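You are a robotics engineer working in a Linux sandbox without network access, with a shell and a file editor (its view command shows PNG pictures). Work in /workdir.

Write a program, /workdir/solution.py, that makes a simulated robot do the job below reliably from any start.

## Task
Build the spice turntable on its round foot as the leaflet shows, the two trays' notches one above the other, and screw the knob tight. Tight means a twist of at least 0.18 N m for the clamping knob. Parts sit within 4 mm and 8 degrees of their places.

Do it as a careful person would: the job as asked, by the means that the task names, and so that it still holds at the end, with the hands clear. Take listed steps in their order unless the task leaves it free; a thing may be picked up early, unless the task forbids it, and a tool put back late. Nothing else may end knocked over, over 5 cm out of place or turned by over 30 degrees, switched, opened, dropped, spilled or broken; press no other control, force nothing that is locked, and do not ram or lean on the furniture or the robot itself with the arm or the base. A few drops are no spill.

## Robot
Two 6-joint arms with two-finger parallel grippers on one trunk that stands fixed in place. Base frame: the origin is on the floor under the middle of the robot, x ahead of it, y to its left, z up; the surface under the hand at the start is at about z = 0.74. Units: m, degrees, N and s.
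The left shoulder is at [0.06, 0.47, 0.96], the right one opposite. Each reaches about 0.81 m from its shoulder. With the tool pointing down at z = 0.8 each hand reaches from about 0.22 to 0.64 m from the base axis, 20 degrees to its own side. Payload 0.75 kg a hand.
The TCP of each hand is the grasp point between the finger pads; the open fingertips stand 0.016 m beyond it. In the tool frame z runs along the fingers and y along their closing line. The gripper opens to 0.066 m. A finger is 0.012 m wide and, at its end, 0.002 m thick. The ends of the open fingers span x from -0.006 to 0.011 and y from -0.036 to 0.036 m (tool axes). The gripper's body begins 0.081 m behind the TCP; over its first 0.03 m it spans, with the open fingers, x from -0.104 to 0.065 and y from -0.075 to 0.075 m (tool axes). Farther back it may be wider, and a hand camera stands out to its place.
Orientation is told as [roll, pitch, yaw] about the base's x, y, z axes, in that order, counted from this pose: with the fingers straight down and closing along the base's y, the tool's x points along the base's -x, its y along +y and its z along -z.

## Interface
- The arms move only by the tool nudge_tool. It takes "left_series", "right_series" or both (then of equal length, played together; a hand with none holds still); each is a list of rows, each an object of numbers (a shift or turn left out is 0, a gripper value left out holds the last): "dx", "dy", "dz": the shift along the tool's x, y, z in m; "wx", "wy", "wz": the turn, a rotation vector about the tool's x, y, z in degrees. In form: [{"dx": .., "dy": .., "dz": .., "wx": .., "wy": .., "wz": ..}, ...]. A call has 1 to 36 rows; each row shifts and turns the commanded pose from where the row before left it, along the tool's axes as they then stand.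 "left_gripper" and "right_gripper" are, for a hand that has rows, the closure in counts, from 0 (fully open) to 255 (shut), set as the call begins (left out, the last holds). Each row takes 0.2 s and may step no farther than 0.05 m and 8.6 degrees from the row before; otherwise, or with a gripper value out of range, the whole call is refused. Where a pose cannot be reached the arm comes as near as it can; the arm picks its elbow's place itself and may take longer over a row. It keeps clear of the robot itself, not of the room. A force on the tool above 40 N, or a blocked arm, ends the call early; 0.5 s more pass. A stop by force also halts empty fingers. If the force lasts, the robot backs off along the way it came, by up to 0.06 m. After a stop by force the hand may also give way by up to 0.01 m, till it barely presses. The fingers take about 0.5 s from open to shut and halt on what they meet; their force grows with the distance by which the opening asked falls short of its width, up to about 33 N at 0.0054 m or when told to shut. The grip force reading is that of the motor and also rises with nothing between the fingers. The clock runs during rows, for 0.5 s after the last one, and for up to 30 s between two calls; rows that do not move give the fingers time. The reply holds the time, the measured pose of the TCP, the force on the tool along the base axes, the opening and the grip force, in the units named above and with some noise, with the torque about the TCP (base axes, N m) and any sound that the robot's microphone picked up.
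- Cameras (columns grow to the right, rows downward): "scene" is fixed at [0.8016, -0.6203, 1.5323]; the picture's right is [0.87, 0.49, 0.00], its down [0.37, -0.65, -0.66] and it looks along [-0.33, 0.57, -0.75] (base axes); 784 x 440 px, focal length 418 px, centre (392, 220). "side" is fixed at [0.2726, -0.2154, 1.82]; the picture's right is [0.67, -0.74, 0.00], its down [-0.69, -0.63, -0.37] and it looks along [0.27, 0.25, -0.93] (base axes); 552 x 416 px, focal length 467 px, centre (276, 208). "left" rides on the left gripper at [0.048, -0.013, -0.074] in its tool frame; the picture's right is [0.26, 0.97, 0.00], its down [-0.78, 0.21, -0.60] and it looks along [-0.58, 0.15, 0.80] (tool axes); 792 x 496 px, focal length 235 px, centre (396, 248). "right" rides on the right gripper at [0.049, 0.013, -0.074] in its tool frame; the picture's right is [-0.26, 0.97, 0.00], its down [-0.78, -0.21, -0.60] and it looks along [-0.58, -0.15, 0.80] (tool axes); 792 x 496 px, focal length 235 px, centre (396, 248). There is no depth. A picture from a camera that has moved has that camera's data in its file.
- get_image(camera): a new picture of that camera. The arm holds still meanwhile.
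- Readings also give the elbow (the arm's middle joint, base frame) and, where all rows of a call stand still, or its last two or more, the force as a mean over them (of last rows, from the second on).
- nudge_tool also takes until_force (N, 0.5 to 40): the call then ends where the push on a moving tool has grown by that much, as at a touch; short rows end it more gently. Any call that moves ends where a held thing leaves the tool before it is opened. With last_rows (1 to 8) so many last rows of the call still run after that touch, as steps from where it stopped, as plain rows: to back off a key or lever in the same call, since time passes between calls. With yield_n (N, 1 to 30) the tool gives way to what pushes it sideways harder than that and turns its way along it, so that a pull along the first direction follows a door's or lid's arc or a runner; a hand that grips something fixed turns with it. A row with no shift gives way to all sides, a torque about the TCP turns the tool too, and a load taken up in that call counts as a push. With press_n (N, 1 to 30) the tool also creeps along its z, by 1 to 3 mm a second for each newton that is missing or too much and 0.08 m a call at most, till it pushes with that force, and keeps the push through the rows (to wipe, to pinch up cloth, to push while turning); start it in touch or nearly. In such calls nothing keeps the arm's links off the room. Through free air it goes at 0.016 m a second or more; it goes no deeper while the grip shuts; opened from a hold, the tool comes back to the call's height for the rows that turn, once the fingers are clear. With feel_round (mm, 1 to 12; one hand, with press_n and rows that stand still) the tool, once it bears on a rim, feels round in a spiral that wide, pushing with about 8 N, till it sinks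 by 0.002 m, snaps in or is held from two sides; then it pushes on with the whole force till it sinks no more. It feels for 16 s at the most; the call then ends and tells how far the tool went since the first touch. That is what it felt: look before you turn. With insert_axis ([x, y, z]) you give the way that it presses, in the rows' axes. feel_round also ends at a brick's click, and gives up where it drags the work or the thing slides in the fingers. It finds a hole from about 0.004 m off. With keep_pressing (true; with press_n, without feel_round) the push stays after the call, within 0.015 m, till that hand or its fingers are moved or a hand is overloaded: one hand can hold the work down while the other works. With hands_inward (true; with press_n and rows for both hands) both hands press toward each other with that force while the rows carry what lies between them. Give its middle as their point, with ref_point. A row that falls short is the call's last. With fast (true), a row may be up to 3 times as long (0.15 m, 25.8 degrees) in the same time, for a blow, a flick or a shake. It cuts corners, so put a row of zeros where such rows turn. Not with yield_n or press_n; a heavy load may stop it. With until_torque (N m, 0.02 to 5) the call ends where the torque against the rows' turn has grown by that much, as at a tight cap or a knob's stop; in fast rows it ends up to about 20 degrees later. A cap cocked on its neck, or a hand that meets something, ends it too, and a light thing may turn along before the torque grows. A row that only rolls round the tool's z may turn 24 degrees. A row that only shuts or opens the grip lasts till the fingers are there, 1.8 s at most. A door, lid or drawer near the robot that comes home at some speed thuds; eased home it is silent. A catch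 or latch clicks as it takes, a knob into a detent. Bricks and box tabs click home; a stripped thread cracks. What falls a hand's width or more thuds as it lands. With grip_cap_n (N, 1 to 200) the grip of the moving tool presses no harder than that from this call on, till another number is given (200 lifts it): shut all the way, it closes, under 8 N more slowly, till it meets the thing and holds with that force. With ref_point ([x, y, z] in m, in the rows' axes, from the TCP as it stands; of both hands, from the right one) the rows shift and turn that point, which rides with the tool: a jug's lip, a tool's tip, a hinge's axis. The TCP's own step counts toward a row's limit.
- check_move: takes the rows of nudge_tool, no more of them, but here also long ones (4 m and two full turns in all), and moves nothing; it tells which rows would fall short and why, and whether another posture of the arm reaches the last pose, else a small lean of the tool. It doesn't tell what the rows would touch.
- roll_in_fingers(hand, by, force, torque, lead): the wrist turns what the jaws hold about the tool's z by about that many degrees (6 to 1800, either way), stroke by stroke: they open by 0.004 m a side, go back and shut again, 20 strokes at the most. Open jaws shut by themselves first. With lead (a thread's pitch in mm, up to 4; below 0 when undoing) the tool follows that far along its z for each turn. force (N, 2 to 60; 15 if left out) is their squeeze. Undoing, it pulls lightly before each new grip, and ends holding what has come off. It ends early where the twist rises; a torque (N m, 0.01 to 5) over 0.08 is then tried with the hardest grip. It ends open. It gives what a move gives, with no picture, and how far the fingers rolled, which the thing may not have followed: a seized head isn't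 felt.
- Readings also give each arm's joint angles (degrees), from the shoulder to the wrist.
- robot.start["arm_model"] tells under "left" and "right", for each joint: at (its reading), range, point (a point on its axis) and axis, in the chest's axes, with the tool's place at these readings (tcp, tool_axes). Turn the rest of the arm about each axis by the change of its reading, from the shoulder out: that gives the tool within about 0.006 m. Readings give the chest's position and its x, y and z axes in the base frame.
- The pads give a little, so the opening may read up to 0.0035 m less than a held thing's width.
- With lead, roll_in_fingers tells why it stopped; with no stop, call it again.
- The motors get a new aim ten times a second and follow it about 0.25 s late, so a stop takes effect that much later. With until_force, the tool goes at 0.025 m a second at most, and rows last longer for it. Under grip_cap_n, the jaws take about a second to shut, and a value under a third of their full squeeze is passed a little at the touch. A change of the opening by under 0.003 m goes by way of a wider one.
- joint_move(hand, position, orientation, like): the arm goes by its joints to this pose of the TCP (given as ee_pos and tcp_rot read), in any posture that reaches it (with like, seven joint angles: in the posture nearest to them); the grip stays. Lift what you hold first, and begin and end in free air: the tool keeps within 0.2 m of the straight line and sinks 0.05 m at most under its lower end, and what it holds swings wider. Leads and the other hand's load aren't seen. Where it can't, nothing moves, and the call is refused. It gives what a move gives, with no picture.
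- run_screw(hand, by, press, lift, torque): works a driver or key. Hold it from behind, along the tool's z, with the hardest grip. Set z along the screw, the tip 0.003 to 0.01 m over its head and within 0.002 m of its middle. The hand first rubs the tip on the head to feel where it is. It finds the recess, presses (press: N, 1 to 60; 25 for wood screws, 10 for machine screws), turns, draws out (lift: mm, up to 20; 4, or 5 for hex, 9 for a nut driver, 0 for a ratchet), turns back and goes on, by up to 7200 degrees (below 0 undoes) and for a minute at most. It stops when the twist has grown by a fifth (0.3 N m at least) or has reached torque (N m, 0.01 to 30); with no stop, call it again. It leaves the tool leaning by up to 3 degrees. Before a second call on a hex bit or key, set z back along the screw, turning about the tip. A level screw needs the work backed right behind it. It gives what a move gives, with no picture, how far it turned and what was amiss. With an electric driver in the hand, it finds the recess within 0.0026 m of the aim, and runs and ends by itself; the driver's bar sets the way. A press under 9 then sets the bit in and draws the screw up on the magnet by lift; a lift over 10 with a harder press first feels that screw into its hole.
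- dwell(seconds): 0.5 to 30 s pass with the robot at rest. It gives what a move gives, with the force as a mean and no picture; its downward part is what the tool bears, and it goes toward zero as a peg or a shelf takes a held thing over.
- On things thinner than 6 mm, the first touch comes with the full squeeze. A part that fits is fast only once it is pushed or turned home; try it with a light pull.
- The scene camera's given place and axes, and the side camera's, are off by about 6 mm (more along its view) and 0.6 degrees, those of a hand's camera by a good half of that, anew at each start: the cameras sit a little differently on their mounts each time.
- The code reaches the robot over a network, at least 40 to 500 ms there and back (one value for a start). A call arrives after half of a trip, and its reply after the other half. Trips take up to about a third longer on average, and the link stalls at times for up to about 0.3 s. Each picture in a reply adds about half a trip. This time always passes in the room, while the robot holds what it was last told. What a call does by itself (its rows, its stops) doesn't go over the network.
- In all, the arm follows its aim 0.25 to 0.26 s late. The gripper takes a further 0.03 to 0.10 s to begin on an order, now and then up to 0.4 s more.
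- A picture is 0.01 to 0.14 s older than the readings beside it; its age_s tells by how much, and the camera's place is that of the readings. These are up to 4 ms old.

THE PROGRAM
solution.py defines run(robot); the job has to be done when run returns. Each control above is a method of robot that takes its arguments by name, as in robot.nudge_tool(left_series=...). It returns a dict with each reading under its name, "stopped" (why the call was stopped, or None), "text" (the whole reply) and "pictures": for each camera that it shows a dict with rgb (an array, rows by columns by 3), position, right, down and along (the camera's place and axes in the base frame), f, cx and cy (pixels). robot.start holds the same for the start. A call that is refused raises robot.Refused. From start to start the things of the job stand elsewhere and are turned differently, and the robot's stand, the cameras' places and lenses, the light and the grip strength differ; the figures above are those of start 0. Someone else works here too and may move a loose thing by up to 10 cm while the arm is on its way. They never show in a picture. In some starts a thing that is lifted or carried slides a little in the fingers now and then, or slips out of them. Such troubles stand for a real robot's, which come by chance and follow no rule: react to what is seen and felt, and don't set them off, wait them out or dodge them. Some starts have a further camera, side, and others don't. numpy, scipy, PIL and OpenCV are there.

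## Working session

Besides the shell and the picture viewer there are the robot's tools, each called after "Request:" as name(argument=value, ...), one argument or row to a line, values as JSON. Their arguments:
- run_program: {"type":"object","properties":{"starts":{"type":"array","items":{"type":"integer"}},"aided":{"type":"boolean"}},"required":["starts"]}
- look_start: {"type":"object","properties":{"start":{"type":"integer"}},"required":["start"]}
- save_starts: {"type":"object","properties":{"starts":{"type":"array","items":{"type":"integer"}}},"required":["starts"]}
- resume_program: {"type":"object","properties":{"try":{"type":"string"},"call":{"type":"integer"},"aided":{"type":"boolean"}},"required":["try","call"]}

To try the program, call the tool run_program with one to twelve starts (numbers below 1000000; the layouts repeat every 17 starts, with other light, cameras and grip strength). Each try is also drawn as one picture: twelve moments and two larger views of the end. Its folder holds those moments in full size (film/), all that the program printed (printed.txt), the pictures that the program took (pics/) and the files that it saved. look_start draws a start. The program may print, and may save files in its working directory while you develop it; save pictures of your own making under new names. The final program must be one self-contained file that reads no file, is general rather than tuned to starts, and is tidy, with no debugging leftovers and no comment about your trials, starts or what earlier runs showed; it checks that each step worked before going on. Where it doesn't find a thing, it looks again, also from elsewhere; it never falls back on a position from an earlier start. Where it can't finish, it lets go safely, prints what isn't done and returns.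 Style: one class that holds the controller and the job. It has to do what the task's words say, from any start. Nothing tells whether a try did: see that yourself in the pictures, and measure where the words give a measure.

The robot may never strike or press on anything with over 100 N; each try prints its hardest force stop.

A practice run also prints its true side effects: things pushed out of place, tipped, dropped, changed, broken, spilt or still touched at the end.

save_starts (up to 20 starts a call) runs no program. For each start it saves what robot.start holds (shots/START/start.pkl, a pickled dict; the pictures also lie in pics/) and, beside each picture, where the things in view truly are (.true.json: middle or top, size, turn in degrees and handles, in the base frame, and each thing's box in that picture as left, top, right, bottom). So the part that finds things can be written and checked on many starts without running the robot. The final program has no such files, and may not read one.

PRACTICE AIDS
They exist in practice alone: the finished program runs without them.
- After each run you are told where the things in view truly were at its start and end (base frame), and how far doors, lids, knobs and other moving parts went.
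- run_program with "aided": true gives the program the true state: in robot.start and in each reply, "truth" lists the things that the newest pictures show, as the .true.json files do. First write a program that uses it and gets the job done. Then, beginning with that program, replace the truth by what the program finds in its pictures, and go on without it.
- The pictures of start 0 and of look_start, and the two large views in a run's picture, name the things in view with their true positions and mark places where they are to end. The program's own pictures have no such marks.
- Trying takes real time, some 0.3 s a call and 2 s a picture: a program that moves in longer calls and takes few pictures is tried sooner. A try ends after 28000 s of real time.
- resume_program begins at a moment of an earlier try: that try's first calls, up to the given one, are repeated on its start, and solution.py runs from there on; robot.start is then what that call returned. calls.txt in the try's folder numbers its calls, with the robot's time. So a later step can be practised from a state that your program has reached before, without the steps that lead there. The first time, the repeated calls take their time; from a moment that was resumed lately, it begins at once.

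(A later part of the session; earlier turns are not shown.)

```bash
cd /workdir && cat src/10_geometry.py src/20_shapes.py src/30_image.py
```

```text
"""Builds the spice turntable with two soft arms.

Edge models of the parts are fitted to the camera pictures. One Kalman filter holds the places
of all parts together with the errors of the arms and cameras, so every look also calibrates
the robot. Each step of the leaflet is planned, carried out, looked at and, if need be, redone.
Lengths are in metres and angles in radians, except in the drawings of the parts (millimetres).
"""
from functools import lru_cache
from itertools import product
from types import SimpleNamespace as Record

import cv2
import numpy as np
from numpy.linalg import norm
from scipy.sparse.csgraph import dijkstra
from scipy.spatial.transform import Rotation

MM, DEG = 1e-3, np.pi / 180
X, Y, Z = np.eye(3)
TABLE = 0.74


# ---------------------------------------------------------------- poses

def unit(vectors):
    return vectors / np.maximum(norm(vectors, axis=-1, keepdims=True), 1e-12)


def shift(offset):
    """The pose (or stack of poses) that shifts by an offset."""
    offset = np.asarray(offset, float)
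    pose = np.tile(np.eye(4), offset.shape[:-1] + (1, 1))
    pose[..., :3, 3] = offset
    return pose


def turn(axis, angle=1.0):
    """The pose (or stack of poses) that turns by the rotation vector axis * angle."""
    vector = np.asarray(angle, float)[..., None] * axis
    pose = shift(np.zeros(vector.shape))
    matrices = Rotation.from_rotvec(vector.reshape(-1, 3)).as_matrix()
    pose[..., :3, :3] = matrices.reshape(vector.shape + (3,))
    return pose


def inverse(pose):
    back = np.array(pose)
    back[..., :3, :3] = np.swapaxes(pose[..., :3, :3], -1, -2)
    back[..., :3, 3:] = -back[..., :3, :3] @ pose[..., :3, 3:]
    return back


def carry(pose, points):
    """Points given in a pose's own axes, in the axes that the pose is given in."""
    if np.ndim(points) == 1:
        return pose[..., :3, :3] @ points + pose[..., :3, 3]
    return points @ np.swapaxes(pose[..., :3, :3], -1, -2) + pose[..., None, :3, 3]


def from_twist(twist):
    return shift(twist[..., :3]) @ turn(twist[..., 3:])


def to_twist(pose):
    return np.concatenate([pose[..., :3, 3], Rotation.from_matrix(pose[..., :3, :3]).as_rotvec()], -1)


def between(start, end, count):
    """Evenly spaced poses on the straight way from one pose to another."""
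    return start @ from_twist(np.linspace(0, 1, count)[:, None] * to_twist(inverse(start) @ end))


def effort_of(poses):
    """The steps between poses, counted in brisk rows."""
    steps = to_twist(inverse(poses[:-1]) @ poses[1:])
    return np.maximum(norm(steps[:, :3], axis=1) / 0.03, norm(steps[:, 3:], axis=1) / (6 * DEG))


def wrap(angle, period=2 * np.pi):
    return (angle + period / 2) % period - period / 2


def yaw_of(pose):
    return np.arctan2(pose[..., 1, 0] - pose[..., 0, 1], pose[..., 0, 0] + pose[..., 1, 1])


def tilt_of(pose):
    return np.arccos(np.clip(pose[..., 2, 2], -1, 1))


def upright(pose):
    return shift(pose[..., :3, 3]) @ turn(Z, yaw_of(pose))


def doubt(across, along, tilt, spin):
    """Standard deviations of a pose, from millimetres across and along its z, and degrees."""
    return np.array([across * MM, across * MM, along * MM, tilt * DEG, tilt * DEG, spin * DEG])


# ---------------------------------------------------------------- the arm

JOINT_AXES = np.array([Z, Y, Y, X, Y, X])
JOINT_STEPS = shift([(0, 0, 0), (0, 0, 0), (0.05955, 0, 0.3), (0.3, 0, 0), (0, 0, 0), (0, 0, 0)])
UPPER_ARM, ELBOW_SET, FOREARM, HAND = np.hypot(0.05955, 0.3), np.arctan2(0.05955, 0.3), 0.3, 0.1997
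FLANGE = shift(HAND * X) @ turn(Y, 90 * DEG)
# The range in use keeps clear of the stretched elbow and the straight wrist.
JOINT_LOW = np.array([-100, -70, -68, -160, 7, -168]) * DEG
JOINT_HIGH = np.array([100, 69, 80, 160, 122, 168]) * DEG
JOINT_FRICTION = np.array([0.24, 0.56, 0.44, 0.08, 0.08, 0.24]) * DEG
JOINT_SAG = np.array([0, 3.0, -1.5, 0, 0, 0]) * DEG
JOINT_STIFFNESS = np.array([65, 265, 227, 65, 60, 25])
OPEN = 0.066


def joint_steps(joints):
    return JOINT_STEPS @ turn(JOINT_AXES, joints)


def chain(steps):
    """The poses of a chain's links from the steps between them."""
    links = np.array(steps)
    for k in range(1, links.shape[-3]):
        links[..., k, :, :] = links[..., k - 1, :, :] @ links[..., k, :, :]
    return links


def tool_pose(joints):
    """The tool of an ideal arm, seen from its shoulder."""
    return chain(joint_steps(joints))[..., 5, :, :] @ FLANGE


def joints_for(pose):
    """The inverse of tool_pose; a pose out of reach gives a stretched elbow."""
    wrist = pose[..., :3, 3] - HAND * pose[..., :3, 2]
    span = np.clip(norm(wrist, axis=-1), 0.02, UPPER_ARM + FOREARM - 1e-9)
    waist = np.arctan2(wrist[..., 1], wrist[..., 0])
    rise = np.arccos((span ** 2 + UPPER_ARM ** 2 - FOREARM ** 2) / (2 * span * UPPER_ARM))
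    shoulder = np.arctan2(norm(wrist[..., :2], axis=-1), wrist[..., 2]) - rise - ELBOW_SET
    bend = np.arccos((span ** 2 - UPPER_ARM ** 2 - FOREARM ** 2) / (2 * UPPER_ARM * FOREARM))
    elbow = bend + ELBOW_SET - np.pi / 2
    rest = turn(Y, -shoulder - elbow) @ turn(Z, -waist) @ pose @ inverse(FLANGE)
    return np.stack([waist, shoulder, elbow, np.arctan2(rest[..., 1, 0], -rest[..., 2, 0]),
                     np.arccos(np.clip(rest[..., 0, 0], -1, 1)),
                     np.arctan2(rest[..., 0, 1], rest[..., 0, 2])], -1)


def strain(joints):
    """0 for an easy posture, growing to about 1 at the end of the range, infinite beyond."""
    room = np.minimum(joints - JOINT_LOW, JOINT_HIGH - joints)
    return np.where(room.min(-1) > 0, np.exp(-np.abs(room) / (10 * DEG)).sum(-1), np.inf)


def give(joints, point, force):
    """How far the command must lead for a point that rides on the tool to push with a force."""
    links = chain(joint_steps(joints))
    levers = carry(tool_pose(joints), point)[..., None, :] - links[..., :3, 3]
    axes = np.einsum("...ijk,ik->...ij", links[..., :3, :3], JOINT_AXES)
    return np.sum(axes * np.cross(levers, force[..., None, :]), -1) / JOINT_STIFFNESS


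def sag(joints):
    """How far the joints hang below their command."""
    return norm(carry(tool_pose(joints), -0.1 * Z)[..., :2], axis=-1)[..., None] * JOINT_SAG


# ---------------------------------------------------------------- drawings of the parts (mm)

def circle(radius, z, count=48):
    angles = np.arange(count) * 2 * np.pi / count
    return np.c_[radius * np.cos(angles), radius * np.sin(angles), np.full(count, z)]


def square(half, z, count=48):
    ring = circle(1.0, z, count)
    ring[:, :2] *= half / np.abs(ring[:, :2]).max(1, keepdims=True)
    return ring


def loft(rings, caps=False, closed=True):
    """The four-cornered faces of a skin stretched over rings of points."""
    rings = np.array(rings, float)
    if caps:
        middles = np.broadcast_to(rings.mean(1, keepdims=True), rings.shape)
        rings = np.concatenate([middles[:1], rings, middles[-1:]])
    low, high = rings[:-1], rings[1:]
    faces = np.stack([low, np.roll(low, -1, 1), np.roll(high, -1, 1), high], 2)
    return (faces if closed else faces[:, :-1]).reshape(-1, 4, 3)


def lathe(profile, count=48):
    return loft([circle(radius, z, count) for radius, z in profile])


def three_quarters(profile):
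    return loft([circle(radius, z, 96)[:73] for radius, z in profile], closed=False)


def sleeve(profile):
    """A turned body with the square hole that fits the pole."""
    outside = [circle(radius, z) for radius, z in profile]
    return loft(outside + [square(8.4, profile[-1][1]), square(8.4, 0), outside[0]])


def box(x0, x1, y0, y1, z0, z1):
    return loft([[(x0, y0, z), (x1, y0, z), (x1, y1, z), (x0, y1, z)] for z in (z0, z1)], caps=True)


def make_shape(solids, marks=(), rings=(), boxes=(), notch=False):
    """Faces and edges for seeing a thing, rings (r0, r1, z0, z1) and boxes for keeping clear of it."""
    faces, ends, sides = [], [], []
    for number, quads in enumerate([*solids, *marks]):
        normals = np.cross(quads[:, 2] - quads[:, 0], quads[:, 3] - quads[:, 1])
        if np.sum(normals * (quads.mean(1) - quads.mean((0, 1)))) < 0:
            quads, normals = quads[:, ::-1], -normals
        real = norm(normals, axis=1) > 1e-6
        quads, normals, edges = quads[real], unit(normals[real]), {}
        if number < len(solids):
            faces.append(quads)
        for quad, keys, normal in zip(quads, np.round(quads * 1e4 + 0.123).tolist(), normals):
            for k in range(4):
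                if keys[k - 1] != keys[k]:
                    key = frozenset((tuple(keys[k - 1]), tuple(keys[k])))
                    edges.setdefault(key, [quad[[k - 1, k]]]).append(normal)
        for line, *around in edges.values():
            if len(around) == 1 or around[0] @ around[1] < 0.99999:
                ends.append(line)
                sides.append([around[0], around[-1]])
    ends, faces = np.array(ends) * MM, np.concatenate(faces) * MM
    cuts = np.ceil(norm(ends[:, 1] - ends[:, 0], axis=1) / 0.0123).astype(int)
    which, piece = np.repeat(np.arange(len(ends)), cuts), np.concatenate([np.arange(n) for n in cuts])
    step, sides = (ends[which, 1] - ends[which, 0]) / cuts[which, None], np.array(sides)[which]
    bend = np.sum(sides[:, 0] * sides[:, 1], 1)
    normals = unit(np.cross(faces[:, 2] - faces[:, 0], faces[:, 3] - faces[:, 1]))
    middle = (faces.min((0, 1)) + faces.max((0, 1))) / 2
    start = ends[which, 0] + piece[:, None] * step
    return Record(start=start, step=step, sides=sides, sharp=bend < 0.8, mark=bend > 0.99999, faces=faces,
                  normals=normals, levels=np.einsum("ijk,ik->ij", faces, normals).min(1), middle=middle,
                  radius=norm(faces - middle, axis=2).max(), height=faces[..., 2].max(),
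                  breadth=norm((faces - middle)[..., :2], axis=2).max(), points=thin_out(start, 90), notch=notch,
                  rings=np.reshape(rings, (-1, 2, 2)) * MM, boxes=np.reshape(boxes, (-1, 3, 2)) * MM)


def thin_out(points, count):
    """So many of the points, lying far apart."""
    gaps, chosen = norm(points - points.mean(0), axis=1) + 1, []
    for _ in range(min(count, len(points))):
        chosen.append(points[gaps.argmax()])
        gaps = np.minimum(gaps, norm(points - chosen[-1], axis=1))
    return np.array(chosen)


def finger_y(z, outer):
    """How far a finger's inner (0) or outer (1) face lies outside the opening at its tip."""
    return 7.75 * (15.6 - z) / 75 + outer * np.interp(z, [-42, -30, -20, -3.5, 16], [19, 18.2, 14.7, 9.1, 1.8])


def draw_finger(side):
    def arc(x, z, radius, angles):
        return [(x + radius * np.cos(a * DEG), z + radius * np.sin(a * DEG)) for a in angles]

    def line(a, b, heights):
        return [(np.interp(z, [a[1], b[1]], [a[0], b[0]]), z) for z in heights]

    def ring(points, outer):
        return [(x, side * finger_y(z, outer), z) for x, z in points]

    bulge, heel = (-90, -60, -35, -10, 10, 28, 45), arc(-19.56, -52.4, 6.6, (167, 190, 215, 240, 270))
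    back, front, neck = (-1.4, 15.8), (8.4, 15.8), (19.3, -38.8)
    peak, rear, knee = (2.15, -1.8), (-17.6, -55.7), (10.4, -43.3)
    edge = [back, *line(heel[0], back, (-3.5, -20, -30, -42)), *heel, *arc(18.8, -49.9, 9.1, bulge),
            (23.9, -43.7), neck, *line(neck, front, (-30, -20, -3.5)), front]
    window = [peak, peak, *line(rear, peak, (-20, -30, -42)), *[rear] * 5, *arc(18.1, -54, 1.7, bulge),
              knee, knee, *line(knee, peak, (-30, -20)), peak, peak]
    root = [(-19.2, -80), (19.2, -80), (19.2, -59), (-19.2, -59)]
    hole = lathe([(1.1, 0), (0, 0)], 12)[..., [0, 2, 1]]
    return make_shape([loft([ring(edge, 0), ring(edge, 1), ring(window, 1), ring(window, 0), ring(edge, 0)]),
                       loft([ring(root, 0), ring(root, 1)], caps=True)],
                      [hole + (x, side * finger_y(-62.1, 0), -62.1) for x in (-12.1, 0, 12.1)])


def draw_tray():
    walls = [(15, 105, 0, 2.6, 0, 26), (-2.6, 0, -105, -15, 0, 26)]
    guides = [guide for (a, b), (c, d) in product(((24, 36), (86.4, 98.4)), ((2.9, 6.9), (-6.9, -2.9)))
              for guide in ((c, d, a, b, 4, 14.4), (-b, -a, c, d, 4, 14.4))]
    dish = three_quarters([(12, 0), (105, 0), (105, 26), (102.5, 26), (102.5, 4), (12, 4)])
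    return make_shape([dish, sleeve([(17, 0), (17, 24)])] + [box(*block) for block in walls + guides],
                      rings=[(-17, 17, 0, 24), (0, 105, 0, 4), (102.5, 105, 0, 26)], boxes=walls + guides, notch=True)


def draw_board(side):
    blocks = [(-150, 150, -165, 165, 0, 12)]
    blocks += [(side * x + a, side * x + b, c - 115, d - 115, 12, 24) for x, (a, b), (c, d)
               in product((-60, -115), ((3.3, 11), (-11, -3.3)), ((20.2, 35.8), (-35.8, -20.2)))]
    pegs = [(-35, 50, 6.5, 25), (119, 125, 6.5, 25), (28, -125, 6.5, 25)] if side > 0 else \
        [(35, 50, 6.5, 25), (-15, -120, 6.5, 25), (-120, 130, 19.5, 47)]
    return make_shape([box(*block) for block in blocks] + [lathe([(0, 12), (r, 12), (r, z), (0, z)], 16) + (x, y, 0)
                                                           for x, y, r, z in pegs],
                      boxes=blocks + [(x - r, x + r, y - r, y + r, 12, z) for x, y, r, z in pegs])


def draw_support():
    fin = loft([[(16.1, y, 1.5), (29, y, 16), (29, y, 25.5), (16.1, y, 25.5)] for y in (-4.9, 4.9)], caps=True)
    fins = [carry(turn(Z, k * np.pi / 2), fin) for k in range(4)]
    return make_shape([sleeve([(16.1, 0), (24.1, 16), (24.1, 26)])] + fins, rings=[(-24, 24, 12, 26), (-19, 19, 0, 12)],
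                      boxes=[(-29, 29, -5, 5, 12, 25.5), (-5, 5, -29, 29, 12, 25.5)])


def draw_pole():
    return make_shape([lathe([(0, 0), (10, 0), (10, 35), (17, 35), (17, 39), (0, 39)], 32),
                       loft([square(8, 39, 8), square(8, 211, 8), square(5.5, 214.5, 8)], caps=True),
                       lathe([(0, 214.5), (4.8, 214.5), (4.8, 230), (0, 230)], 24)],
                      rings=[(-10, 10, 0, 35), (-17, 17, 35, 39), (-5, 5, 210, 230)], boxes=[(-8, 8, -8, 8, 39, 213)])


def draw_knob():
    return make_shape([lathe([(0, 0), (10.8, 0), (10.8, 7.8), (20.6, 7.8), (20.6, 21.6), (17.1, 21.6), (17.1, 24), (0, 24)])],
                      rings=[(-20.8, 20.8, 7.8, 24), (-11, 11, 0, 8)])


def draw_foot():
    profile = [(0, 0), (69.6, 0), (69.6, 11.3), (29, 16.2), (29, 46), (22.4, 46), (22.4, 40.2), (10.2, 40.2), (10.2, 15), (0, 15)]
    return make_shape([lathe(profile, 64)], rings=[(-70, 70, 0, 13), (-50, 50, 0, 16), (-29, 29, 0, 46)])


def draw_bearing():
    return make_shape([lathe([(21.4, 0), (21.4, 16), (10.95, 16), (10.95, 0), (21.4, 0)])],
                      [lathe([(19.05, z), (13.4, z)]) for z in (0, 16)], rings=[(-22, 22, 0, 16)])


def draw_spacer(radius, height):
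    return make_shape([sleeve([(radius, 0), (radius, height)])], rings=[(-radius, radius, 0, height)])


def draw_divider():
    rings = [[(sx * (40 - cut), sy * (2.5 - cut), z) for sx, sy in ((-1, -1), (1, -1), (1, 1), (-1, 1))]
             for cut, z in ((0, 0), (0, 37), (1, 38))]
    return make_shape([loft(rings, caps=True)], boxes=[(-40, 40, -2.3, 2.3, 0, 38)])


def draw_leaflet():
    sheet = carry(shift(5.6 * Z) @ turn(Y, -60 * DEG), box(0, 297, -210, 210, -2, 0))
    return make_shape([sheet, box(40, 44, -2, 2, 0, 4)],
                      boxes=[(z / 1.73, 155, -210, 210, z, z + 22) for z in range(0, 260, 22)])


def draw_stand():
    size = (-300, 170, -600, 600, -93, 0)
    return make_shape([box(*size)], boxes=[size])


DRAWINGS = {
    "foot": draw_foot, "bearing": draw_bearing, "pole": draw_pole, "support": draw_support,
    "tray": draw_tray, "knob": draw_knob, "divider": draw_divider,
    "tube": lambda: draw_spacer(14.5, 60), "collar": lambda: draw_spacer(16, 16),
    "left board": lambda: draw_board(1), "right board": lambda: draw_board(-1),
    "leaflet": draw_leaflet, "stand": draw_stand,
    "near finger": lambda: draw_finger(-1), "far finger": lambda: draw_finger(1),
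}


@lru_cache(None)
def shape_of(kind):
    return DRAWINGS[kind]()


def box_distance(points, limits):
    out = np.abs(points - limits.mean(1)) - (limits[:, 1] - limits[:, 0]) / 2
    return norm(np.maximum(out, 0), axis=1) + np.minimum(out.max(1), 0)


def distance(shape, points):
    """How far points lie outside a shape. A notch cuts all rings but the first."""
    section = np.c_[np.hypot(points[:, 0], points[:, 1]), points[:, 2]]
    gaps = [box_distance(section, ring) for ring in shape.rings]
    if shape.notch:
        gaps[1:] = [np.maximum(gap, np.minimum(points[:, 0], -points[:, 1])) for gap in gaps[1:]]
    return np.min(gaps + [box_distance(points, block) for block in shape.boxes], 0)


@lru_cache(None)
def hand_balls(side, opening_mm):
    """Balls (x, y, z, radius) in the tool's axes that cover the fingers, the gripper and its cameras."""
    balls = []
    for z, sign, outer in product((15.8, 12, 8, 3, -2, -8, -15, -22, -30, -39, -50, -62), (-1, 1), (0, 1)):
        back, front = np.interp(z, [-51, 15.8], [-26, -1.4]), np.interp(z, [-50, -39, 15.8], [28, 19.3, 8.4])
        balls += [(x, sign * (opening_mm / 2 + finger_y(z, outer)), z, 0) for x in np.linspace(back, front, 3 + outer)]
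    balls += [(x, y, -97, 17) for x, y in product((-16, 14), np.linspace(-60, 60, 7))]
    balls += [(x, y, z, 16) for (x, z), y in product(((-95, -111), (-77, -120), (-55, -128)), (-10, 10))]
    balls += [(51, -13 * side, -79, 17), (36, -13 * side, -92, 16), (0, 0, -130, 38), (0, 0, -165, 36)]
    return np.array(balls) * MM


# ---------------------------------------------------------------- edges in pictures

def project(view, points):
    """Pixels and depths of points."""
    local = (points - view.pose[:3, 3]) @ view.pose[:3, :3]
    return local[..., :2] / np.maximum(local[..., 2:], MM) * view.focal + view.centre, local[..., 2]


def in_picture(view, pixels, depth):
    rows, columns = view.image.shape[:2]
    across, down = pixels[..., 0], pixels[..., 1]
    return (depth > 4 * MM) & (across > 3) & (across < columns - 4) & (down > 3) & (down < rows - 4)


def sample(image, pixels):
    """The image's values at an array of pixels with three axes."""
    return cv2.remap(image, pixels.astype(np.float32), None, cv2.INTER_LINEAR, borderMode=cv2.BORDER_REPLICATE)


def hidden(eye, points, blockers):
    """Which points lie behind one of the blockers (shape, pose), seen from the eye."""
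    result = np.zeros(len(points), bool)
    far, rays = norm(points - eye, axis=1), unit(points - eye)
    for shape, pose in blockers:
        middle = carry(pose, shape.middle) - eye
        miss = norm(rays * np.clip(rays @ middle, 0, far)[:, None] - middle, axis=1)
        near = np.flatnonzero(~result & (miss < shape.radius))
        if len(near):
            back = inverse(pose)
            own_eye, own = carry(back, eye), carry(back, points[near])
            front = shape.normals @ own_eye > shape.levels
            corners = shape.faces[front] - own_eye
            walls = unit(np.cross(corners, np.roll(corners, -1, 1))).astype(np.float32)
            hit = own @ shape.normals[front].T < shape.levels[front] - 0.3 * MM
            for k in range(4):
                hit &= (own - own_eye).astype(np.float32) @ walls[:, k].T <= 1e-7
            result[near] = hit.any(1)
    return result


def behind_balls(eye, points, balls):
    rays, offsets = unit(points - eye), balls[:, :3] - eye
    along = np.clip(rays @ offsets.T, 0, None)
    hit = np.sum(offsets ** 2, 1) - along ** 2 < balls[:, 3] ** 2
    return (hit & (along < norm(points - eye, axis=1)[:, None])).any(1)


def showing_edges(shape, eye):
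    """The edges that can show to an eye in the shape's axes, and which of all lie on its rim."""
    facing = np.einsum("ijk,ik->ij", shape.sides, unit(eye - shape.start))
    rim = (facing[:, 0] > 0) != (facing[:, 1] > 0)
    return np.flatnonzero(rim | shape.mark | (shape.sharp & (facing.min(1) > 0.08))), rim


def outline(view, shape, pose, blockers, most=420):
    """Points spread along the visible edges of a shape, with the edges' normals in the picture."""
    eye = view.pose[:3, 3]
    edges, rim = showing_edges(shape, carry(inverse(pose), eye))
    first = project(view, carry(pose, shape.start[edges]))
    last = project(view, carry(pose, shape.start[edges] + shape.step[edges]))
    shown = (in_picture(view, *first) | in_picture(view, *last)) & (np.minimum(first[1], last[1]) > 4 * MM)
    edges, runs = edges[shown], (last[0] - first[0])[shown]
    lengths = norm(runs, axis=1)
    gap, ends = max(2.5, lengths.sum() / most), np.cumsum(lengths)
    marks = np.arange(gap / 2, lengths.sum() - 1e-6, gap)
    which = np.searchsorted(ends, marks)
    part = 1 - (ends[which] - marks) / lengths[which]
    local = shape.start[edges[which]] + part[:, None] * shape.step[edges[which]]
    points = carry(pose, local)
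    keep = in_picture(view, *project(view, points)) & ~behind_balls(eye, points, view.balls)
    keep[keep] = ~hidden(eye, points[keep], blockers)
    which = which[keep]
    return Record(local=local[keep], normal=unit(runs[which])[:, ::-1] * (1, -1), rim=rim[edges[which]], gap=gap)


def seek_edges(view, pixels, normals, spread):
    """How far along each normal the likeliest edge lies, and how clear it is (0 to 1)."""
    steps = np.arange(-int(2.5 * spread + 3), int(2.5 * spread + 3) + 1)
    lines = pixels[:, None] + steps[:, None] * normals[:, None]
    aside = 1.2 * normals[:, None, ::-1] * (1, -1)
    left, middle, right = (sample(view.image, lines + k * aside) for k in (-1, 0, 1))
    profile = (left + middle + right) / 3
    slope = np.sqrt(np.mean((profile[:, 2:] - profile[:, :-2]) ** 2, 2))
    askew = np.sqrt(np.mean((right - left) ** 2, 2))[:, 2:-2]
    before, here, after, steps = slope[:, :-2], slope[:, 1:-1], slope[:, 2:], steps[2:-2]
    clear = here / (2.5 + 0.035 * profile[:, 2:-2].mean(2))
    peaks = (here >= before) & (here > after) & (clear > 0.7) & (askew < here)
    score = peaks * np.sqrt(np.minimum(clear, 8)) * np.exp(-0.5 * (steps / spread) ** 2)
    best = np.arange(len(pixels)), score.argmax(1)
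    curve = np.minimum(before[best] - 2 * here[best] + after[best], -1e-6)
    offsets = steps[best[1]] + np.clip(0.5 * (before[best] - after[best]) / curve, -0.5, 0.5)
    return offsets, np.clip(clear[best] / 2, 0, 1) * peaks[best]


def edge_field(view, scale):
    """Where the picture, shrunk by a scale, has edges: their normals with the angle doubled."""
    if scale not in view.fields:
        image = cv2.resize(view.image, None, fx=1 / scale, fy=1 / scale, interpolation=cv2.INTER_AREA)
        across, down = cv2.Sobel(image, -1, 1, 0) / 4, cv2.Sobel(image, -1, 0, 1) / 4
        xx, yy, xy = (across * across).mean(2), (down * down).mean(2), (across * down).mean(2)
        field = np.dstack([xx - yy, 2 * xy]) / (xx + yy + (5 + 0.07 * image.mean(2)) ** 2)[..., None]
        view.fields[scale] = cv2.GaussianBlur(field, (0, 0), 1.2)
    return view.fields[scale]


def doubled(normals):
    return np.stack([normals[..., 0] ** 2 - normals[..., 1] ** 2, 2 * normals[..., 0] * normals[..., 1]], -1)


def pixel_slopes(view, points):
    """Pixels and depths of points, and how the pixels follow a small twist of the points."""
    pixels, depth = project(view, points)
    axes = view.pose[:3, :3].T
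    slopes = (view.focal * axes[:2] - (pixels - view.centre)[..., None] * axes[2]) / depth[:, None, None]
    return pixels, depth, np.concatenate([slopes, np.cross(points[:, None], slopes)], 2)
```

```bash
cd /workdir && cat src/32_search.py src/35_tables.py src/40_filter.py
```

```text
# ---------------------------------------------------------------- searching pictures for a shape

SIGHTS = thin_out(unit(np.random.default_rng(0).normal(size=(4000, 3))), 150)
CELL = 0.004
GROUND = np.stack(np.meshgrid(np.arange(0.18, 0.95, CELL), np.arange(-0.62, 0.7, CELL), indexing="ij"), 2)
# The mean and the spread of the small parts' tints.
TINTS = {
    "divider": ((-0.45, -0.1, -0.03), (0.2, 0.16, 0.025)), "pole": ((0.15, 0.36, 0.01), (0.25, 0.1, 0.02)),
    "support": ((-0.1, 0.35, 0.0), (0.22, 0.07, 0.015)), "tube": ((-0.12, 0.35, 0.01), (0.2, 0.2, 0.02)),
    "knob": ((-0.6, 0.28, -0.02), (0.3, 0.08, 0.015)), "bearing": ((0.0, 0.55, -0.05), (0.22, 0.3, 0.022)),
    "collar": ((-0.2, 1.0, 0.2), (0.4, 0.28, 0.07)),
}


@lru_cache(None)
def sketch(kind, sight, count=40):
    """Points on a shape's edges as it shows from one of the sights, then points a little farther along."""
    shape = shape_of(kind)
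    eye = shape.middle + 0.7 * SIGHTS[sight]
    edges, rim = showing_edges(shape, eye)
    points, steps = shape.start[edges] + shape.step[edges] / 2, shape.step[edges]
    weights = norm(np.cross(steps, SIGHTS[sight]), axis=1) * (1 + rim[edges]) * ~hidden(eye, points, [(shape, np.eye(4))])
    which = np.searchsorted(np.cumsum(weights), (np.arange(count) + 0.5) / count * weights.sum())
    return np.r_[points[which], points[which] + MM * unit(steps[which])].astype(np.float32)


def tints(view):
    """Each pixel's lightness, warmth and greenness against the table's colour."""
    pixels, depth = project(view, np.dstack([GROUND, np.full(GROUND.shape[:2], TABLE)]))
    colours = sample(view.image, pixels)[in_picture(view, pixels, depth) & (sample(view.uncovered, pixels) > 0.9)]
    colours = colours[colours[:, 2] > colours[:, 0]]
    table = np.median(colours, 0) if len(colours) > 50 else np.float32([105, 125, 142])
    red, green, blue = np.log((cv2.GaussianBlur(view.image, (0, 0), 1) + 10) / (table + 10)).transpose(2, 0, 1)
    return np.dstack([green, red - blue, green - (red + blue) / 2])


def tint_match(kind, values):
    """How well tints suit a kind of part, from 0 to 1."""
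    mean, spread = np.float32(TINTS[kind])
    near = 1 / (1 + np.square(values - mean) @ (1 / 12 / spread ** 2))
    return near * near * near


def likeness(views, kind, poses, blur):
    """How well a shape, at each of the poses, meets unexplained edges to within a blur, and suits the colours."""
    shape = shape_of(kind)
    middles = carry(poses, shape.middle)
    scores, colours, weights = np.zeros((3, len(poses)))
    for view in views:
        pixels, depth = project(view, middles)
        shown = in_picture(view, pixels, depth - 0.02)
        if not shown.any():
            continue
        scale = 2 ** int(np.clip(np.log2(blur * view.focal / np.median(depth[shown])), 0, 4))
        field = edge_field(view, scale)
        sights = np.argmax(np.einsum("ij,ijk->ik", view.pose[:3, 3] - middles[shown], poses[shown, :3, :3]) @ SIGHTS.T, 1)
        sights, which = np.unique(sights, return_inverse=True)
        local = carry(np.float32(inverse(view.pose) @ poses[shown]), np.array([sketch(kind, s) for s in sights])[which])
        local = local[..., :2] / np.maximum(local[..., 2:], MM) * np.float32(view.focal) + np.float32(view.centre)
        first, second = np.split(local, 2, 1)
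        met = np.einsum("ijk,ijk->ij", sample(field, (first + 0.5) / scale - 0.5), -doubled(unit(second - first)))
        weight, score = np.sqrt(view.focal / np.maximum(depth[shown], 0.15) * MM), np.mean(met * sample(view.unexplained, first), 1)
        seen = weight * sample(view.uncovered, first[:, ::3]).mean(1)
        if kind in TINTS:
            inside = sample(view.tints, 0.72 * first[:, ::3] + 0.28 * pixels[shown, None])
            score *= 0.15 + tint_match(kind, inside).mean(1)
            colours[shown] += seen * tint_match(kind, inside.mean(1))
        scores[shown] += weight * score
        weights[shown] += seen
    return scores / (weights + 1), colours / (weights + 1e-6)


def clutter(view, kind):
    """How many unexplained edges, in colours that suit a kind of thing, lie round each pixel."""
    edges = cv2.magnitude(*cv2.split(edge_field(view, 1))) * view.unexplained
    edges = cv2.GaussianBlur(edges * tint_match(kind, view.tints) if kind in TINTS else edges, (0, 0), 5)
    return np.sqrt(np.clip(edges, 0, 0.2))


def blue(view):
    return np.float32(view.image[..., 2] > view.image[..., 0] + 3)


def wood(view):
    return np.clip((view.image[..., 0] - view.image[..., 2] - 20) / 40, 0, 1)


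def over_ground(measure, views, heights):
    """For each cell of the ground, the mean of a measure over the views that show it."""
    total = count = 0
    for view in views:
        pixels, depth = project(view, np.dstack([GROUND, heights + 0.012]))
        shown = in_picture(view, pixels, depth) * sample(view.uncovered, pixels)
        total, count = total + shown * sample(measure(view), pixels), count + shown
    return total / (count + 0.5)


def table_top(views):
    """Which cells of the ground lie on the blue table."""
    cells = np.uint8(over_ground(blue, views, np.full(GROUND.shape[:2], TABLE - 0.012)) > 0.45)
    cells = cv2.findNonZero(cv2.erode(cells, np.ones((7, 7))))
    if cells is None:
        raise RuntimeError("the table is not seen")
    return cv2.fillConvexPoly(np.zeros(GROUND.shape[:2], np.float32), cv2.convexHull(cells), 1)


def value_at(chart, points):
    """What a chart of the ground holds under points."""
    cells = np.clip(np.rint((points[..., :2] - GROUND[0, 0]) / CELL).astype(int), 0, np.array(chart.shape) - 1)
    return chart[cells[..., 0], cells[..., 1]]


def at_rest(shape, poses, heights):
    """The poses, raised or lowered till the shape touches the ground."""
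    points = carry(poses, shape.points)
    return shift(np.outer((value_at(heights, points) - points[..., 2]).max(1), Z)) @ poses


def leaders(shape, poses, scores, apart, count):
    """The best of the poses that lie apart from each other."""
    middles, scores, chosen = carry(poses, shape.middle), scores.copy(), []
    while len(chosen) < count and np.isfinite(scores.max()):
        chosen.append(scores.argmax())
        scores[norm(middles - middles[chosen[-1]], axis=1) < apart] = -np.inf
    return chosen


# ---------------------------------------------------------------- ways to hold the parts

HAND_WOBBLE = doubt(0.5, 0.5, 0.12, 0.15)
GRIP_PLAY = np.array([1 * MM, 0.4 * MM, 1 * MM, 1.2 * DEG, 2.5 * DEG, 1.5 * DEG])
GOOD_MATCH, FAIR_MATCH = 0.58, 0.45
PINCH = np.array([3 * MM, 0, 11 * MM])
POINTING_DOWN = turn(Y, np.pi)

INVENTORY = {"right board": 1, "left board": 1, "leaflet": 1, "tray": 2, "foot": 1, "divider": 4,
             "pole": 1, "support": 2, "tube": 1, "bearing": 1, "collar": 1, "knob": 1}
FURNITURE, LARGE, SMALL = list(INVENTORY)[:3], list(INVENTORY)[3:5], list(INVENTORY)[5:]

# Width between the fingers and heights of the grip (mm), its headings and best lean (degrees),
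# how often the part repeats round its axis, and whether it may go in upside down.
PARTS = {
    "foot": Record(width=58, heights=[31], headings=range(0, 360, 15), lean=20, repeats=24, flips=False),
    "bearing": Record(width=44, heights=[13], headings=range(0, 360, 15), lean=15, repeats=24, flips=True),
    "pole": Record(width=16, heights=[125, 160, 200, 95], headings=range(0, 360, 10), lean=35, repeats=4, flips=False),
    "support": Record(width=48, heights=[20], headings=range(5, 360, 10), lean=30, repeats=4, flips=False),
    "tray": Record(width=34, heights=[14, 19], headings=range(0, 360, 5), lean=30, repeats=1, flips=False),
    "divider": Record(width=5, heights=[22], headings=(0, 180), lean=25, repeats=2, flips=True),
    "tube": Record(width=29, heights=[48, 32], headings=range(5, 360, 10), lean=30, repeats=4, flips=True),
    "collar": Record(width=32, heights=[10], headings=range(5, 360, 10), lean=25, repeats=4, flips=True),
    "knob": Record(width=41, heights=[13], headings=range(0, 360, 15), lean=0, repeats=24, flips=False),
}


def alike(kind):
    """The poses, in a part's own axes, in which it looks and fits the same."""
    part = PARTS[kind]
    poses = turn(Z, np.arange(part.repeats) * 2 * np.pi / part.repeats)
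    return np.r_[poses, poses @ shift(shape_of(kind).height * Z) @ turn(X, np.pi)] if part.flips else poses


@lru_cache(None)
def grasps_of(kind, side):
    """The tool's poses on a part, before and after shutting, that touch it with the pads alone, and their costs."""
    part, shape = PARTS[kind], shape_of(kind)
    leans = [*range(-60, -20, 15), -20, -10, *range(0, 81, 5)]
    rank, heading, lean = np.array(list(product(range(len(part.heights)), part.headings, leans))).T
    poses = (shift(np.outer(np.take(part.heights, rank), Z * MM)) @ turn(Z, heading * DEG) @ turn(Y, -lean * DEG)
             @ POINTING_DOWN @ shift(-PINCH))
    costs = 0.3 * rank + np.minimum(((lean - part.lean) / 22) ** 2, 1 + np.abs(lean - part.lean) / 30)
    # The square pole turns its flats to the fingers as they shut.
    skew = wrap(heading, 90) * (kind == "pole")
    holds, costs, fits = turn(Z, -skew * DEG) @ poses, costs + np.abs(skew) / 15, np.abs(skew) < 35
    for extra, back, least in ((0, 0, -0.6), (5, 0, 1), (5, 12, 1), (5, 25, 1)):
        balls = hand_balls(side, part.width + extra)
        points = carry(holds @ shift(-back * MM * Z), balls[:, :3])
        gaps = distance(shape, points.reshape(-1, 3)).reshape(len(poses), -1) - balls[:, 3]
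        fits &= gaps.min(1) > least * MM
    ways = alike(kind)[::part.repeats, None]
    return np.concatenate(ways @ poses[fits]), np.concatenate(ways @ holds[fits]), np.tile(costs[fits], len(ways))


class TurntableBuilder:
    """The controller and the job."""

    def __init__(self, robot):
        self.robot = robot
        self.random = np.random.default_rng(0)
        self.nodes, self.things, self.arms, self.cameras = [], [], [], {}
        self.errors, self.covariance = np.zeros((0, 4, 4)), np.zeros((0, 0))
        self.table = np.ones(GROUND.shape[:2], np.float32)
        for name, side in (("left", 1), ("right", -1)):
            self.arms.append(self.add_arm(name, side))
        for name, picture in robot.start["pictures"].items():
            if name not in self.cameras:
                self.cameras[name] = self.add_node(None, self.camera_pose(picture), doubt(5, 11, 0.5, 0.5), arm=None)
        self.add_thing("stand", shift(0.833 * Z), doubt(2, 2, 0.1, 0.1))
        for kind, count in INVENTORY.items():
            for _ in range(count):
                self.add_thing(kind, np.eye(4), np.zeros(6)).known = False

    # ------------------------------------------------------------ the filter

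    def add_node(self, parent, step, deviations, **more):
        """A pose in the filter: its parent's pose, then a known step, then an estimated error."""
        node = Record(slot=len(self.nodes), parent=parent, step=step, **more)
        self.nodes.append(node)
        self.errors = np.concatenate([self.errors, [np.eye(4)]])
        self.covariance = np.pad(self.covariance, (0, 6))
        self.loosen(node, deviations)
        return node

    def add_arm(self, name, side):
        start = self.robot.start
        arm = Record(name=name, side=side, links=[], held=None, joints=None, bias=np.zeros(6), push=np.zeros(3),
                     shoulder=shift((0.06, 0.47 * side, 0.96)))
        arm.base = self.add_node(None, arm.shoulder, doubt(3, 3, 0.1, 0.1))
        for axis in JOINT_AXES:
            deviations = doubt(0.4, 0.4, 0.05, 0.05) + np.r_[0, 0, 0, axis] * (2.5 if axis[0] else 1.0) * DEG
            arm.links.append(self.add_node((arm.links or [arm.base])[-1], np.eye(4), deviations))
        arm.hand = self.add_node(arm.links[-1], FLANGE, HAND_WOBBLE)
        arm.pinch = self.add_node(arm.hand, shift(PINCH), np.zeros(6))
        arm.fingers = [self.add_node(arm.hand, np.eye(4), np.zeros(6), kind=kind, shape=shape_of(kind))
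                       for kind in ("near finger", "far finger")]
        self.read_arm(arm, start)
        self.resume(arm)
        picture = start["pictures"].get(name) or self.robot.get_image(camera=name)["pictures"][name]
        mount = inverse(arm.shoulder @ tool_pose(arm.joints)) @ self.camera_pose(picture)
        self.cameras[name] = self.add_node(arm.hand, mount, doubt(2.5, 3.5, 0.3, 0.3), arm=arm)
        return arm

    def add_thing(self, kind, pose, deviations):
        thing = self.add_node(None, pose, deviations, kind=kind, shape=shape_of(kind), known=True, built=False, misses=0)
        self.things.append(thing)
        return thing

    def pose(self, node):
        return np.eye(4) if node is None else self.pose(node.parent) @ node.step @ self.errors[node.slot]

    @staticmethod
    def span(node):
        return slice(6 * node.slot, 6 * node.slot + 6)

    def loosen(self, node, deviations):
        self.covariance[self.span(node), self.span(node)] += np.diag(np.square(deviations))

    def fade(self, node, keep, deviations):
        """Keeps only a share of what is known about a node's error."""
        self.errors[node.slot] = from_twist(keep * to_twist(self.errors[node.slot]))
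        self.covariance[self.span(node)] *= keep
        self.covariance[:, self.span(node)] *= keep
        self.loosen(node, deviations * np.sqrt(1 - keep ** 2))

    def assume(self, thing, parent, pose, deviations):
        """Takes a thing to be at a pose, riding on a parent from now on."""
        thing.parent, thing.step, thing.known, thing.misses = parent, inverse(self.pose(parent)) @ pose, True, 0
        self.fade(thing, 0, deviations)

    def motion(self, node):
        """How a node moves, as a twist about the base's origin, with each error in the filter."""
        result = np.zeros((6, len(self.covariance)))
        while node is not None:
            pose, block = self.pose(node), result[:, self.span(node)]
            block[:3, :3] = block[3:, 3:] = pose[:3, :3]
            block[:3, 3:] = np.cross(pose[:3, 3], pose[:3, :3].T).T
            node = node.parent
        return result

    def read_arm(self, arm, reply):
        reading = shift(reply[arm.name + "_ee_pos"])
        reading[:3, :3] = Rotation.from_euler("xyz", reply[arm.name + "_tcp_rot"], degrees=True).as_matrix() * (-1, 1, -1)
        joints = joints_for(inverse(arm.shoulder) @ reading)
        if arm.joints is not None:
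            self.fade(arm.hand, np.exp(-0.02 - np.abs(joints - arm.joints).max() / 0.6), HAND_WOBBLE)
        arm.joints, arm.width, arm.force = joints, reply[arm.name + "_width"], np.array(reply[arm.name + "_force"])
        for finger, sign in zip(arm.fingers, (-1, 1)):
            finger.step = shift(sign * arm.width / 2 * Y)
        for link, step in zip(arm.links, joint_steps(joints)):
            link.step = step

    # ------------------------------------------------------------ seeing

    @staticmethod
    def camera_pose(picture):
        pose = shift(picture["position"])
        pose[:3, :3] = Rotation.from_matrix(np.c_[picture["right"], picture["down"], picture["along"]]).as_matrix()
        return pose

    def take_view(self, name, picture=None):
        picture = picture or self.robot.get_image(camera=name)["pictures"][name]
        camera = self.cameras[name]
        view = Record(name=name, camera=camera, offset=np.eye(4), live=True, focal=picture["f"], fields={},
                      centre=np.array([picture["cx"], picture["cy"]]) - 0.5,
                      image=cv2.GaussianBlur(np.asarray(picture["rgb"], np.float32), (0, 0), 0.6))
        balls = np.concatenate([self.arm_balls(arm, arm.joints[None], arm.width)[0]
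                                for arm in self.arms if arm is not camera.arm])
        view.balls = balls[balls[:, 3] > 0]
        self.aim_views([view])
        return view

    def aim_views(self, views):
        """Brings views up to date with the filter."""
        for view in views:
            pose = self.pose(view.camera) @ view.offset
            if view.live:
                view.fingers = [(finger.shape, self.pose(finger)) for arm in self.arms for finger in arm.fingers]
            else:
                view.fingers = [(shape, pose @ inverse(view.pose) @ place) for shape, place in view.fingers]
            view.pose = pose

    def trace(self, things, views):
        """The outlines of things in the views that show them."""
        blockers = [(thing.shape, self.pose(thing)) for thing in self.things if thing.known]
        traces = []
        for view, thing in product(views, things):
            trace = outline(view, thing.shape, self.pose(thing), view.fingers + blockers)
            trace.view, trace.thing = view, thing
            if len(trace.local) >= 12:
                traces.append(trace)
        return traces

    def match(self, traces):
        """The share of the outlines that lies on edges of the pictures."""
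        found = total = 1e-9
        for trace in traces:
            pixels, depth = project(trace.view, carry(self.pose(trace.thing), trace.local))
            offsets, clear = seek_edges(trace.view, pixels, trace.normal, 1.2)
            weights = np.where(trace.rim, 1.0, 0.5)
            slack = np.minimum(0.8 + 0.25 * MM * trace.view.focal / depth, 2)
            found += np.sum(weights * np.minimum(1.5 * clear, 1) * (np.abs(offsets) < slack))
            total += weights.sum()
        return found / (total + 4)

    def sweep(self, traces, size, reach):
        """A coarse search, as far as the filter and a reach in pixels allow, for where the outlines meet edges."""
        probes, across = [], []
        for trace in traces:
            some = slice(None, None, len(trace.local) // 100 + 1)
            pixels, _, slopes = pixel_slopes(trace.view, carry(self.pose(trace.thing), trace.local[some]))
            probes.append((trace.view, pixels, slopes @ trace.lever, doubled(trace.normal[some])))
            across.extend(np.einsum("ij,ijk->ik", trace.normal[some], slopes @ trace.lever))
        _, blurs, ways = np.linalg.svd(np.array(across) / np.sqrt(len(across)), full_matrices=False)
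        if norm(blurs) < 1.8:
            return np.zeros(size)
        ways, blurs = ways[blurs > 0.25], blurs[blurs > 0.25]
        blur = norm(np.minimum(blurs, reach))
        tries = self.random.normal(size=(int(np.clip(200 * blur, 400, 3000)), len(ways))) * np.minimum(reach / blurs, 1.1)
        tries[0] = 0
        for scale in [s for s in (16, 16, 8, 8, 8, 4, 4, 4) if s < blur / 1.5] + [2, 2, 2, 1, 1]:
            score = -0.15 * np.sum(tries ** 2, 1)
            for view, pixels, slopes, normals in probes:
                moved = pixels + (tries @ (slopes.reshape(-1, size) @ ways.T).T).reshape(len(tries), -1, 2)
                score += np.einsum("ijk,jk->i", sample(edge_field(view, scale), (moved + 0.5) / scale - 0.5), normals)
            best = tries[np.argsort(-score)[:20]]
            scatter = self.random.normal(size=(400, len(ways))) * self.random.uniform(0.15, 1, (400, 1))
            tries = np.r_[best, np.repeat(best, 20, 0) + scatter * np.minimum(scale / blurs, 0.9)]
        return best[0] @ ways

    def fit(self, things, views, need, reach=np.inf):
        """Fits things to views and returns the match (None if out of sight). The filter takes in a good fit."""
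        traces = self.trace(things, views)
        if not traces:
            return None
        motions = {(id(t.view), t.thing.slot): self.motion(t.thing) - self.motion(t.view.camera) for t in traces}
        stacked = np.concatenate(list(motions.values()))
        sizes, ways = np.linalg.eigh(stacked @ self.covariance @ stacked.T)
        gain = self.covariance @ stacked.T @ ways[:, sizes > 1e-13] / np.sqrt(sizes[sizes > 1e-13])
        before, size = self.errors, gain.shape[1]

        def apply(change):
            self.errors = before @ from_twist((gain @ change).reshape(-1, 6))
            self.aim_views(views)

        def with_levers(found):
            found = [t for t in found if (id(t.view), t.thing.slot) in motions]
            for t in found:
                t.lever = motions[id(t.view), t.thing.slot] @ gain
            return found

        change = self.sweep(with_levers(traces), size, reach)
        for spread, anew in ((3, change.any()), (2.5, False), (2, False), (1.5, True), (1.2, False), (1.2, False)):
            apply(change)
            traces = with_levers(self.trace(things, views)) if anew else traces
            information, pull = np.eye(size), -change
            for trace in traces:
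                pixels, depth, slopes = pixel_slopes(trace.view, carry(self.pose(trace.thing), trace.local))
                slopes = np.einsum("ij,ijk->ik", trace.normal, slopes) @ trace.lever
                offsets, clear = seek_edges(trace.view, pixels, trace.normal, spread)
                noise = 0.3 ** 2 + (0.12 * MM * trace.view.focal / depth) ** 2
                weights = clear / (1 + offsets ** 2 / (0.3 * spread ** 2 + 3 * noise)) ** 2
                weights *= min(1, 30 / max(weights.sum(), 1)) / noise
                # A whole outline may show a little too large or too small.
                swell = np.sum(trace.normal * (pixels - pixels.mean(0)), 1)
                swell *= np.sqrt(noise / np.mean(swell ** 2 + 1))
                weighted = slopes.T * weights
                weighted -= np.outer(weighted @ swell, weights * swell) / (1 + weights @ swell ** 2)
                information += weighted @ slopes
                pull = pull + weighted @ offsets
            change = change + np.linalg.solve(information, pull)
        apply(change)
        quality = self.match(traces) if change @ change < 30 + size else 0.0
        if quality >= need:
            self.covariance -= gain @ (np.eye(size) - np.linalg.inv(information)) @ gain.T
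        else:
            apply(np.zeros(size))
        return quality
```

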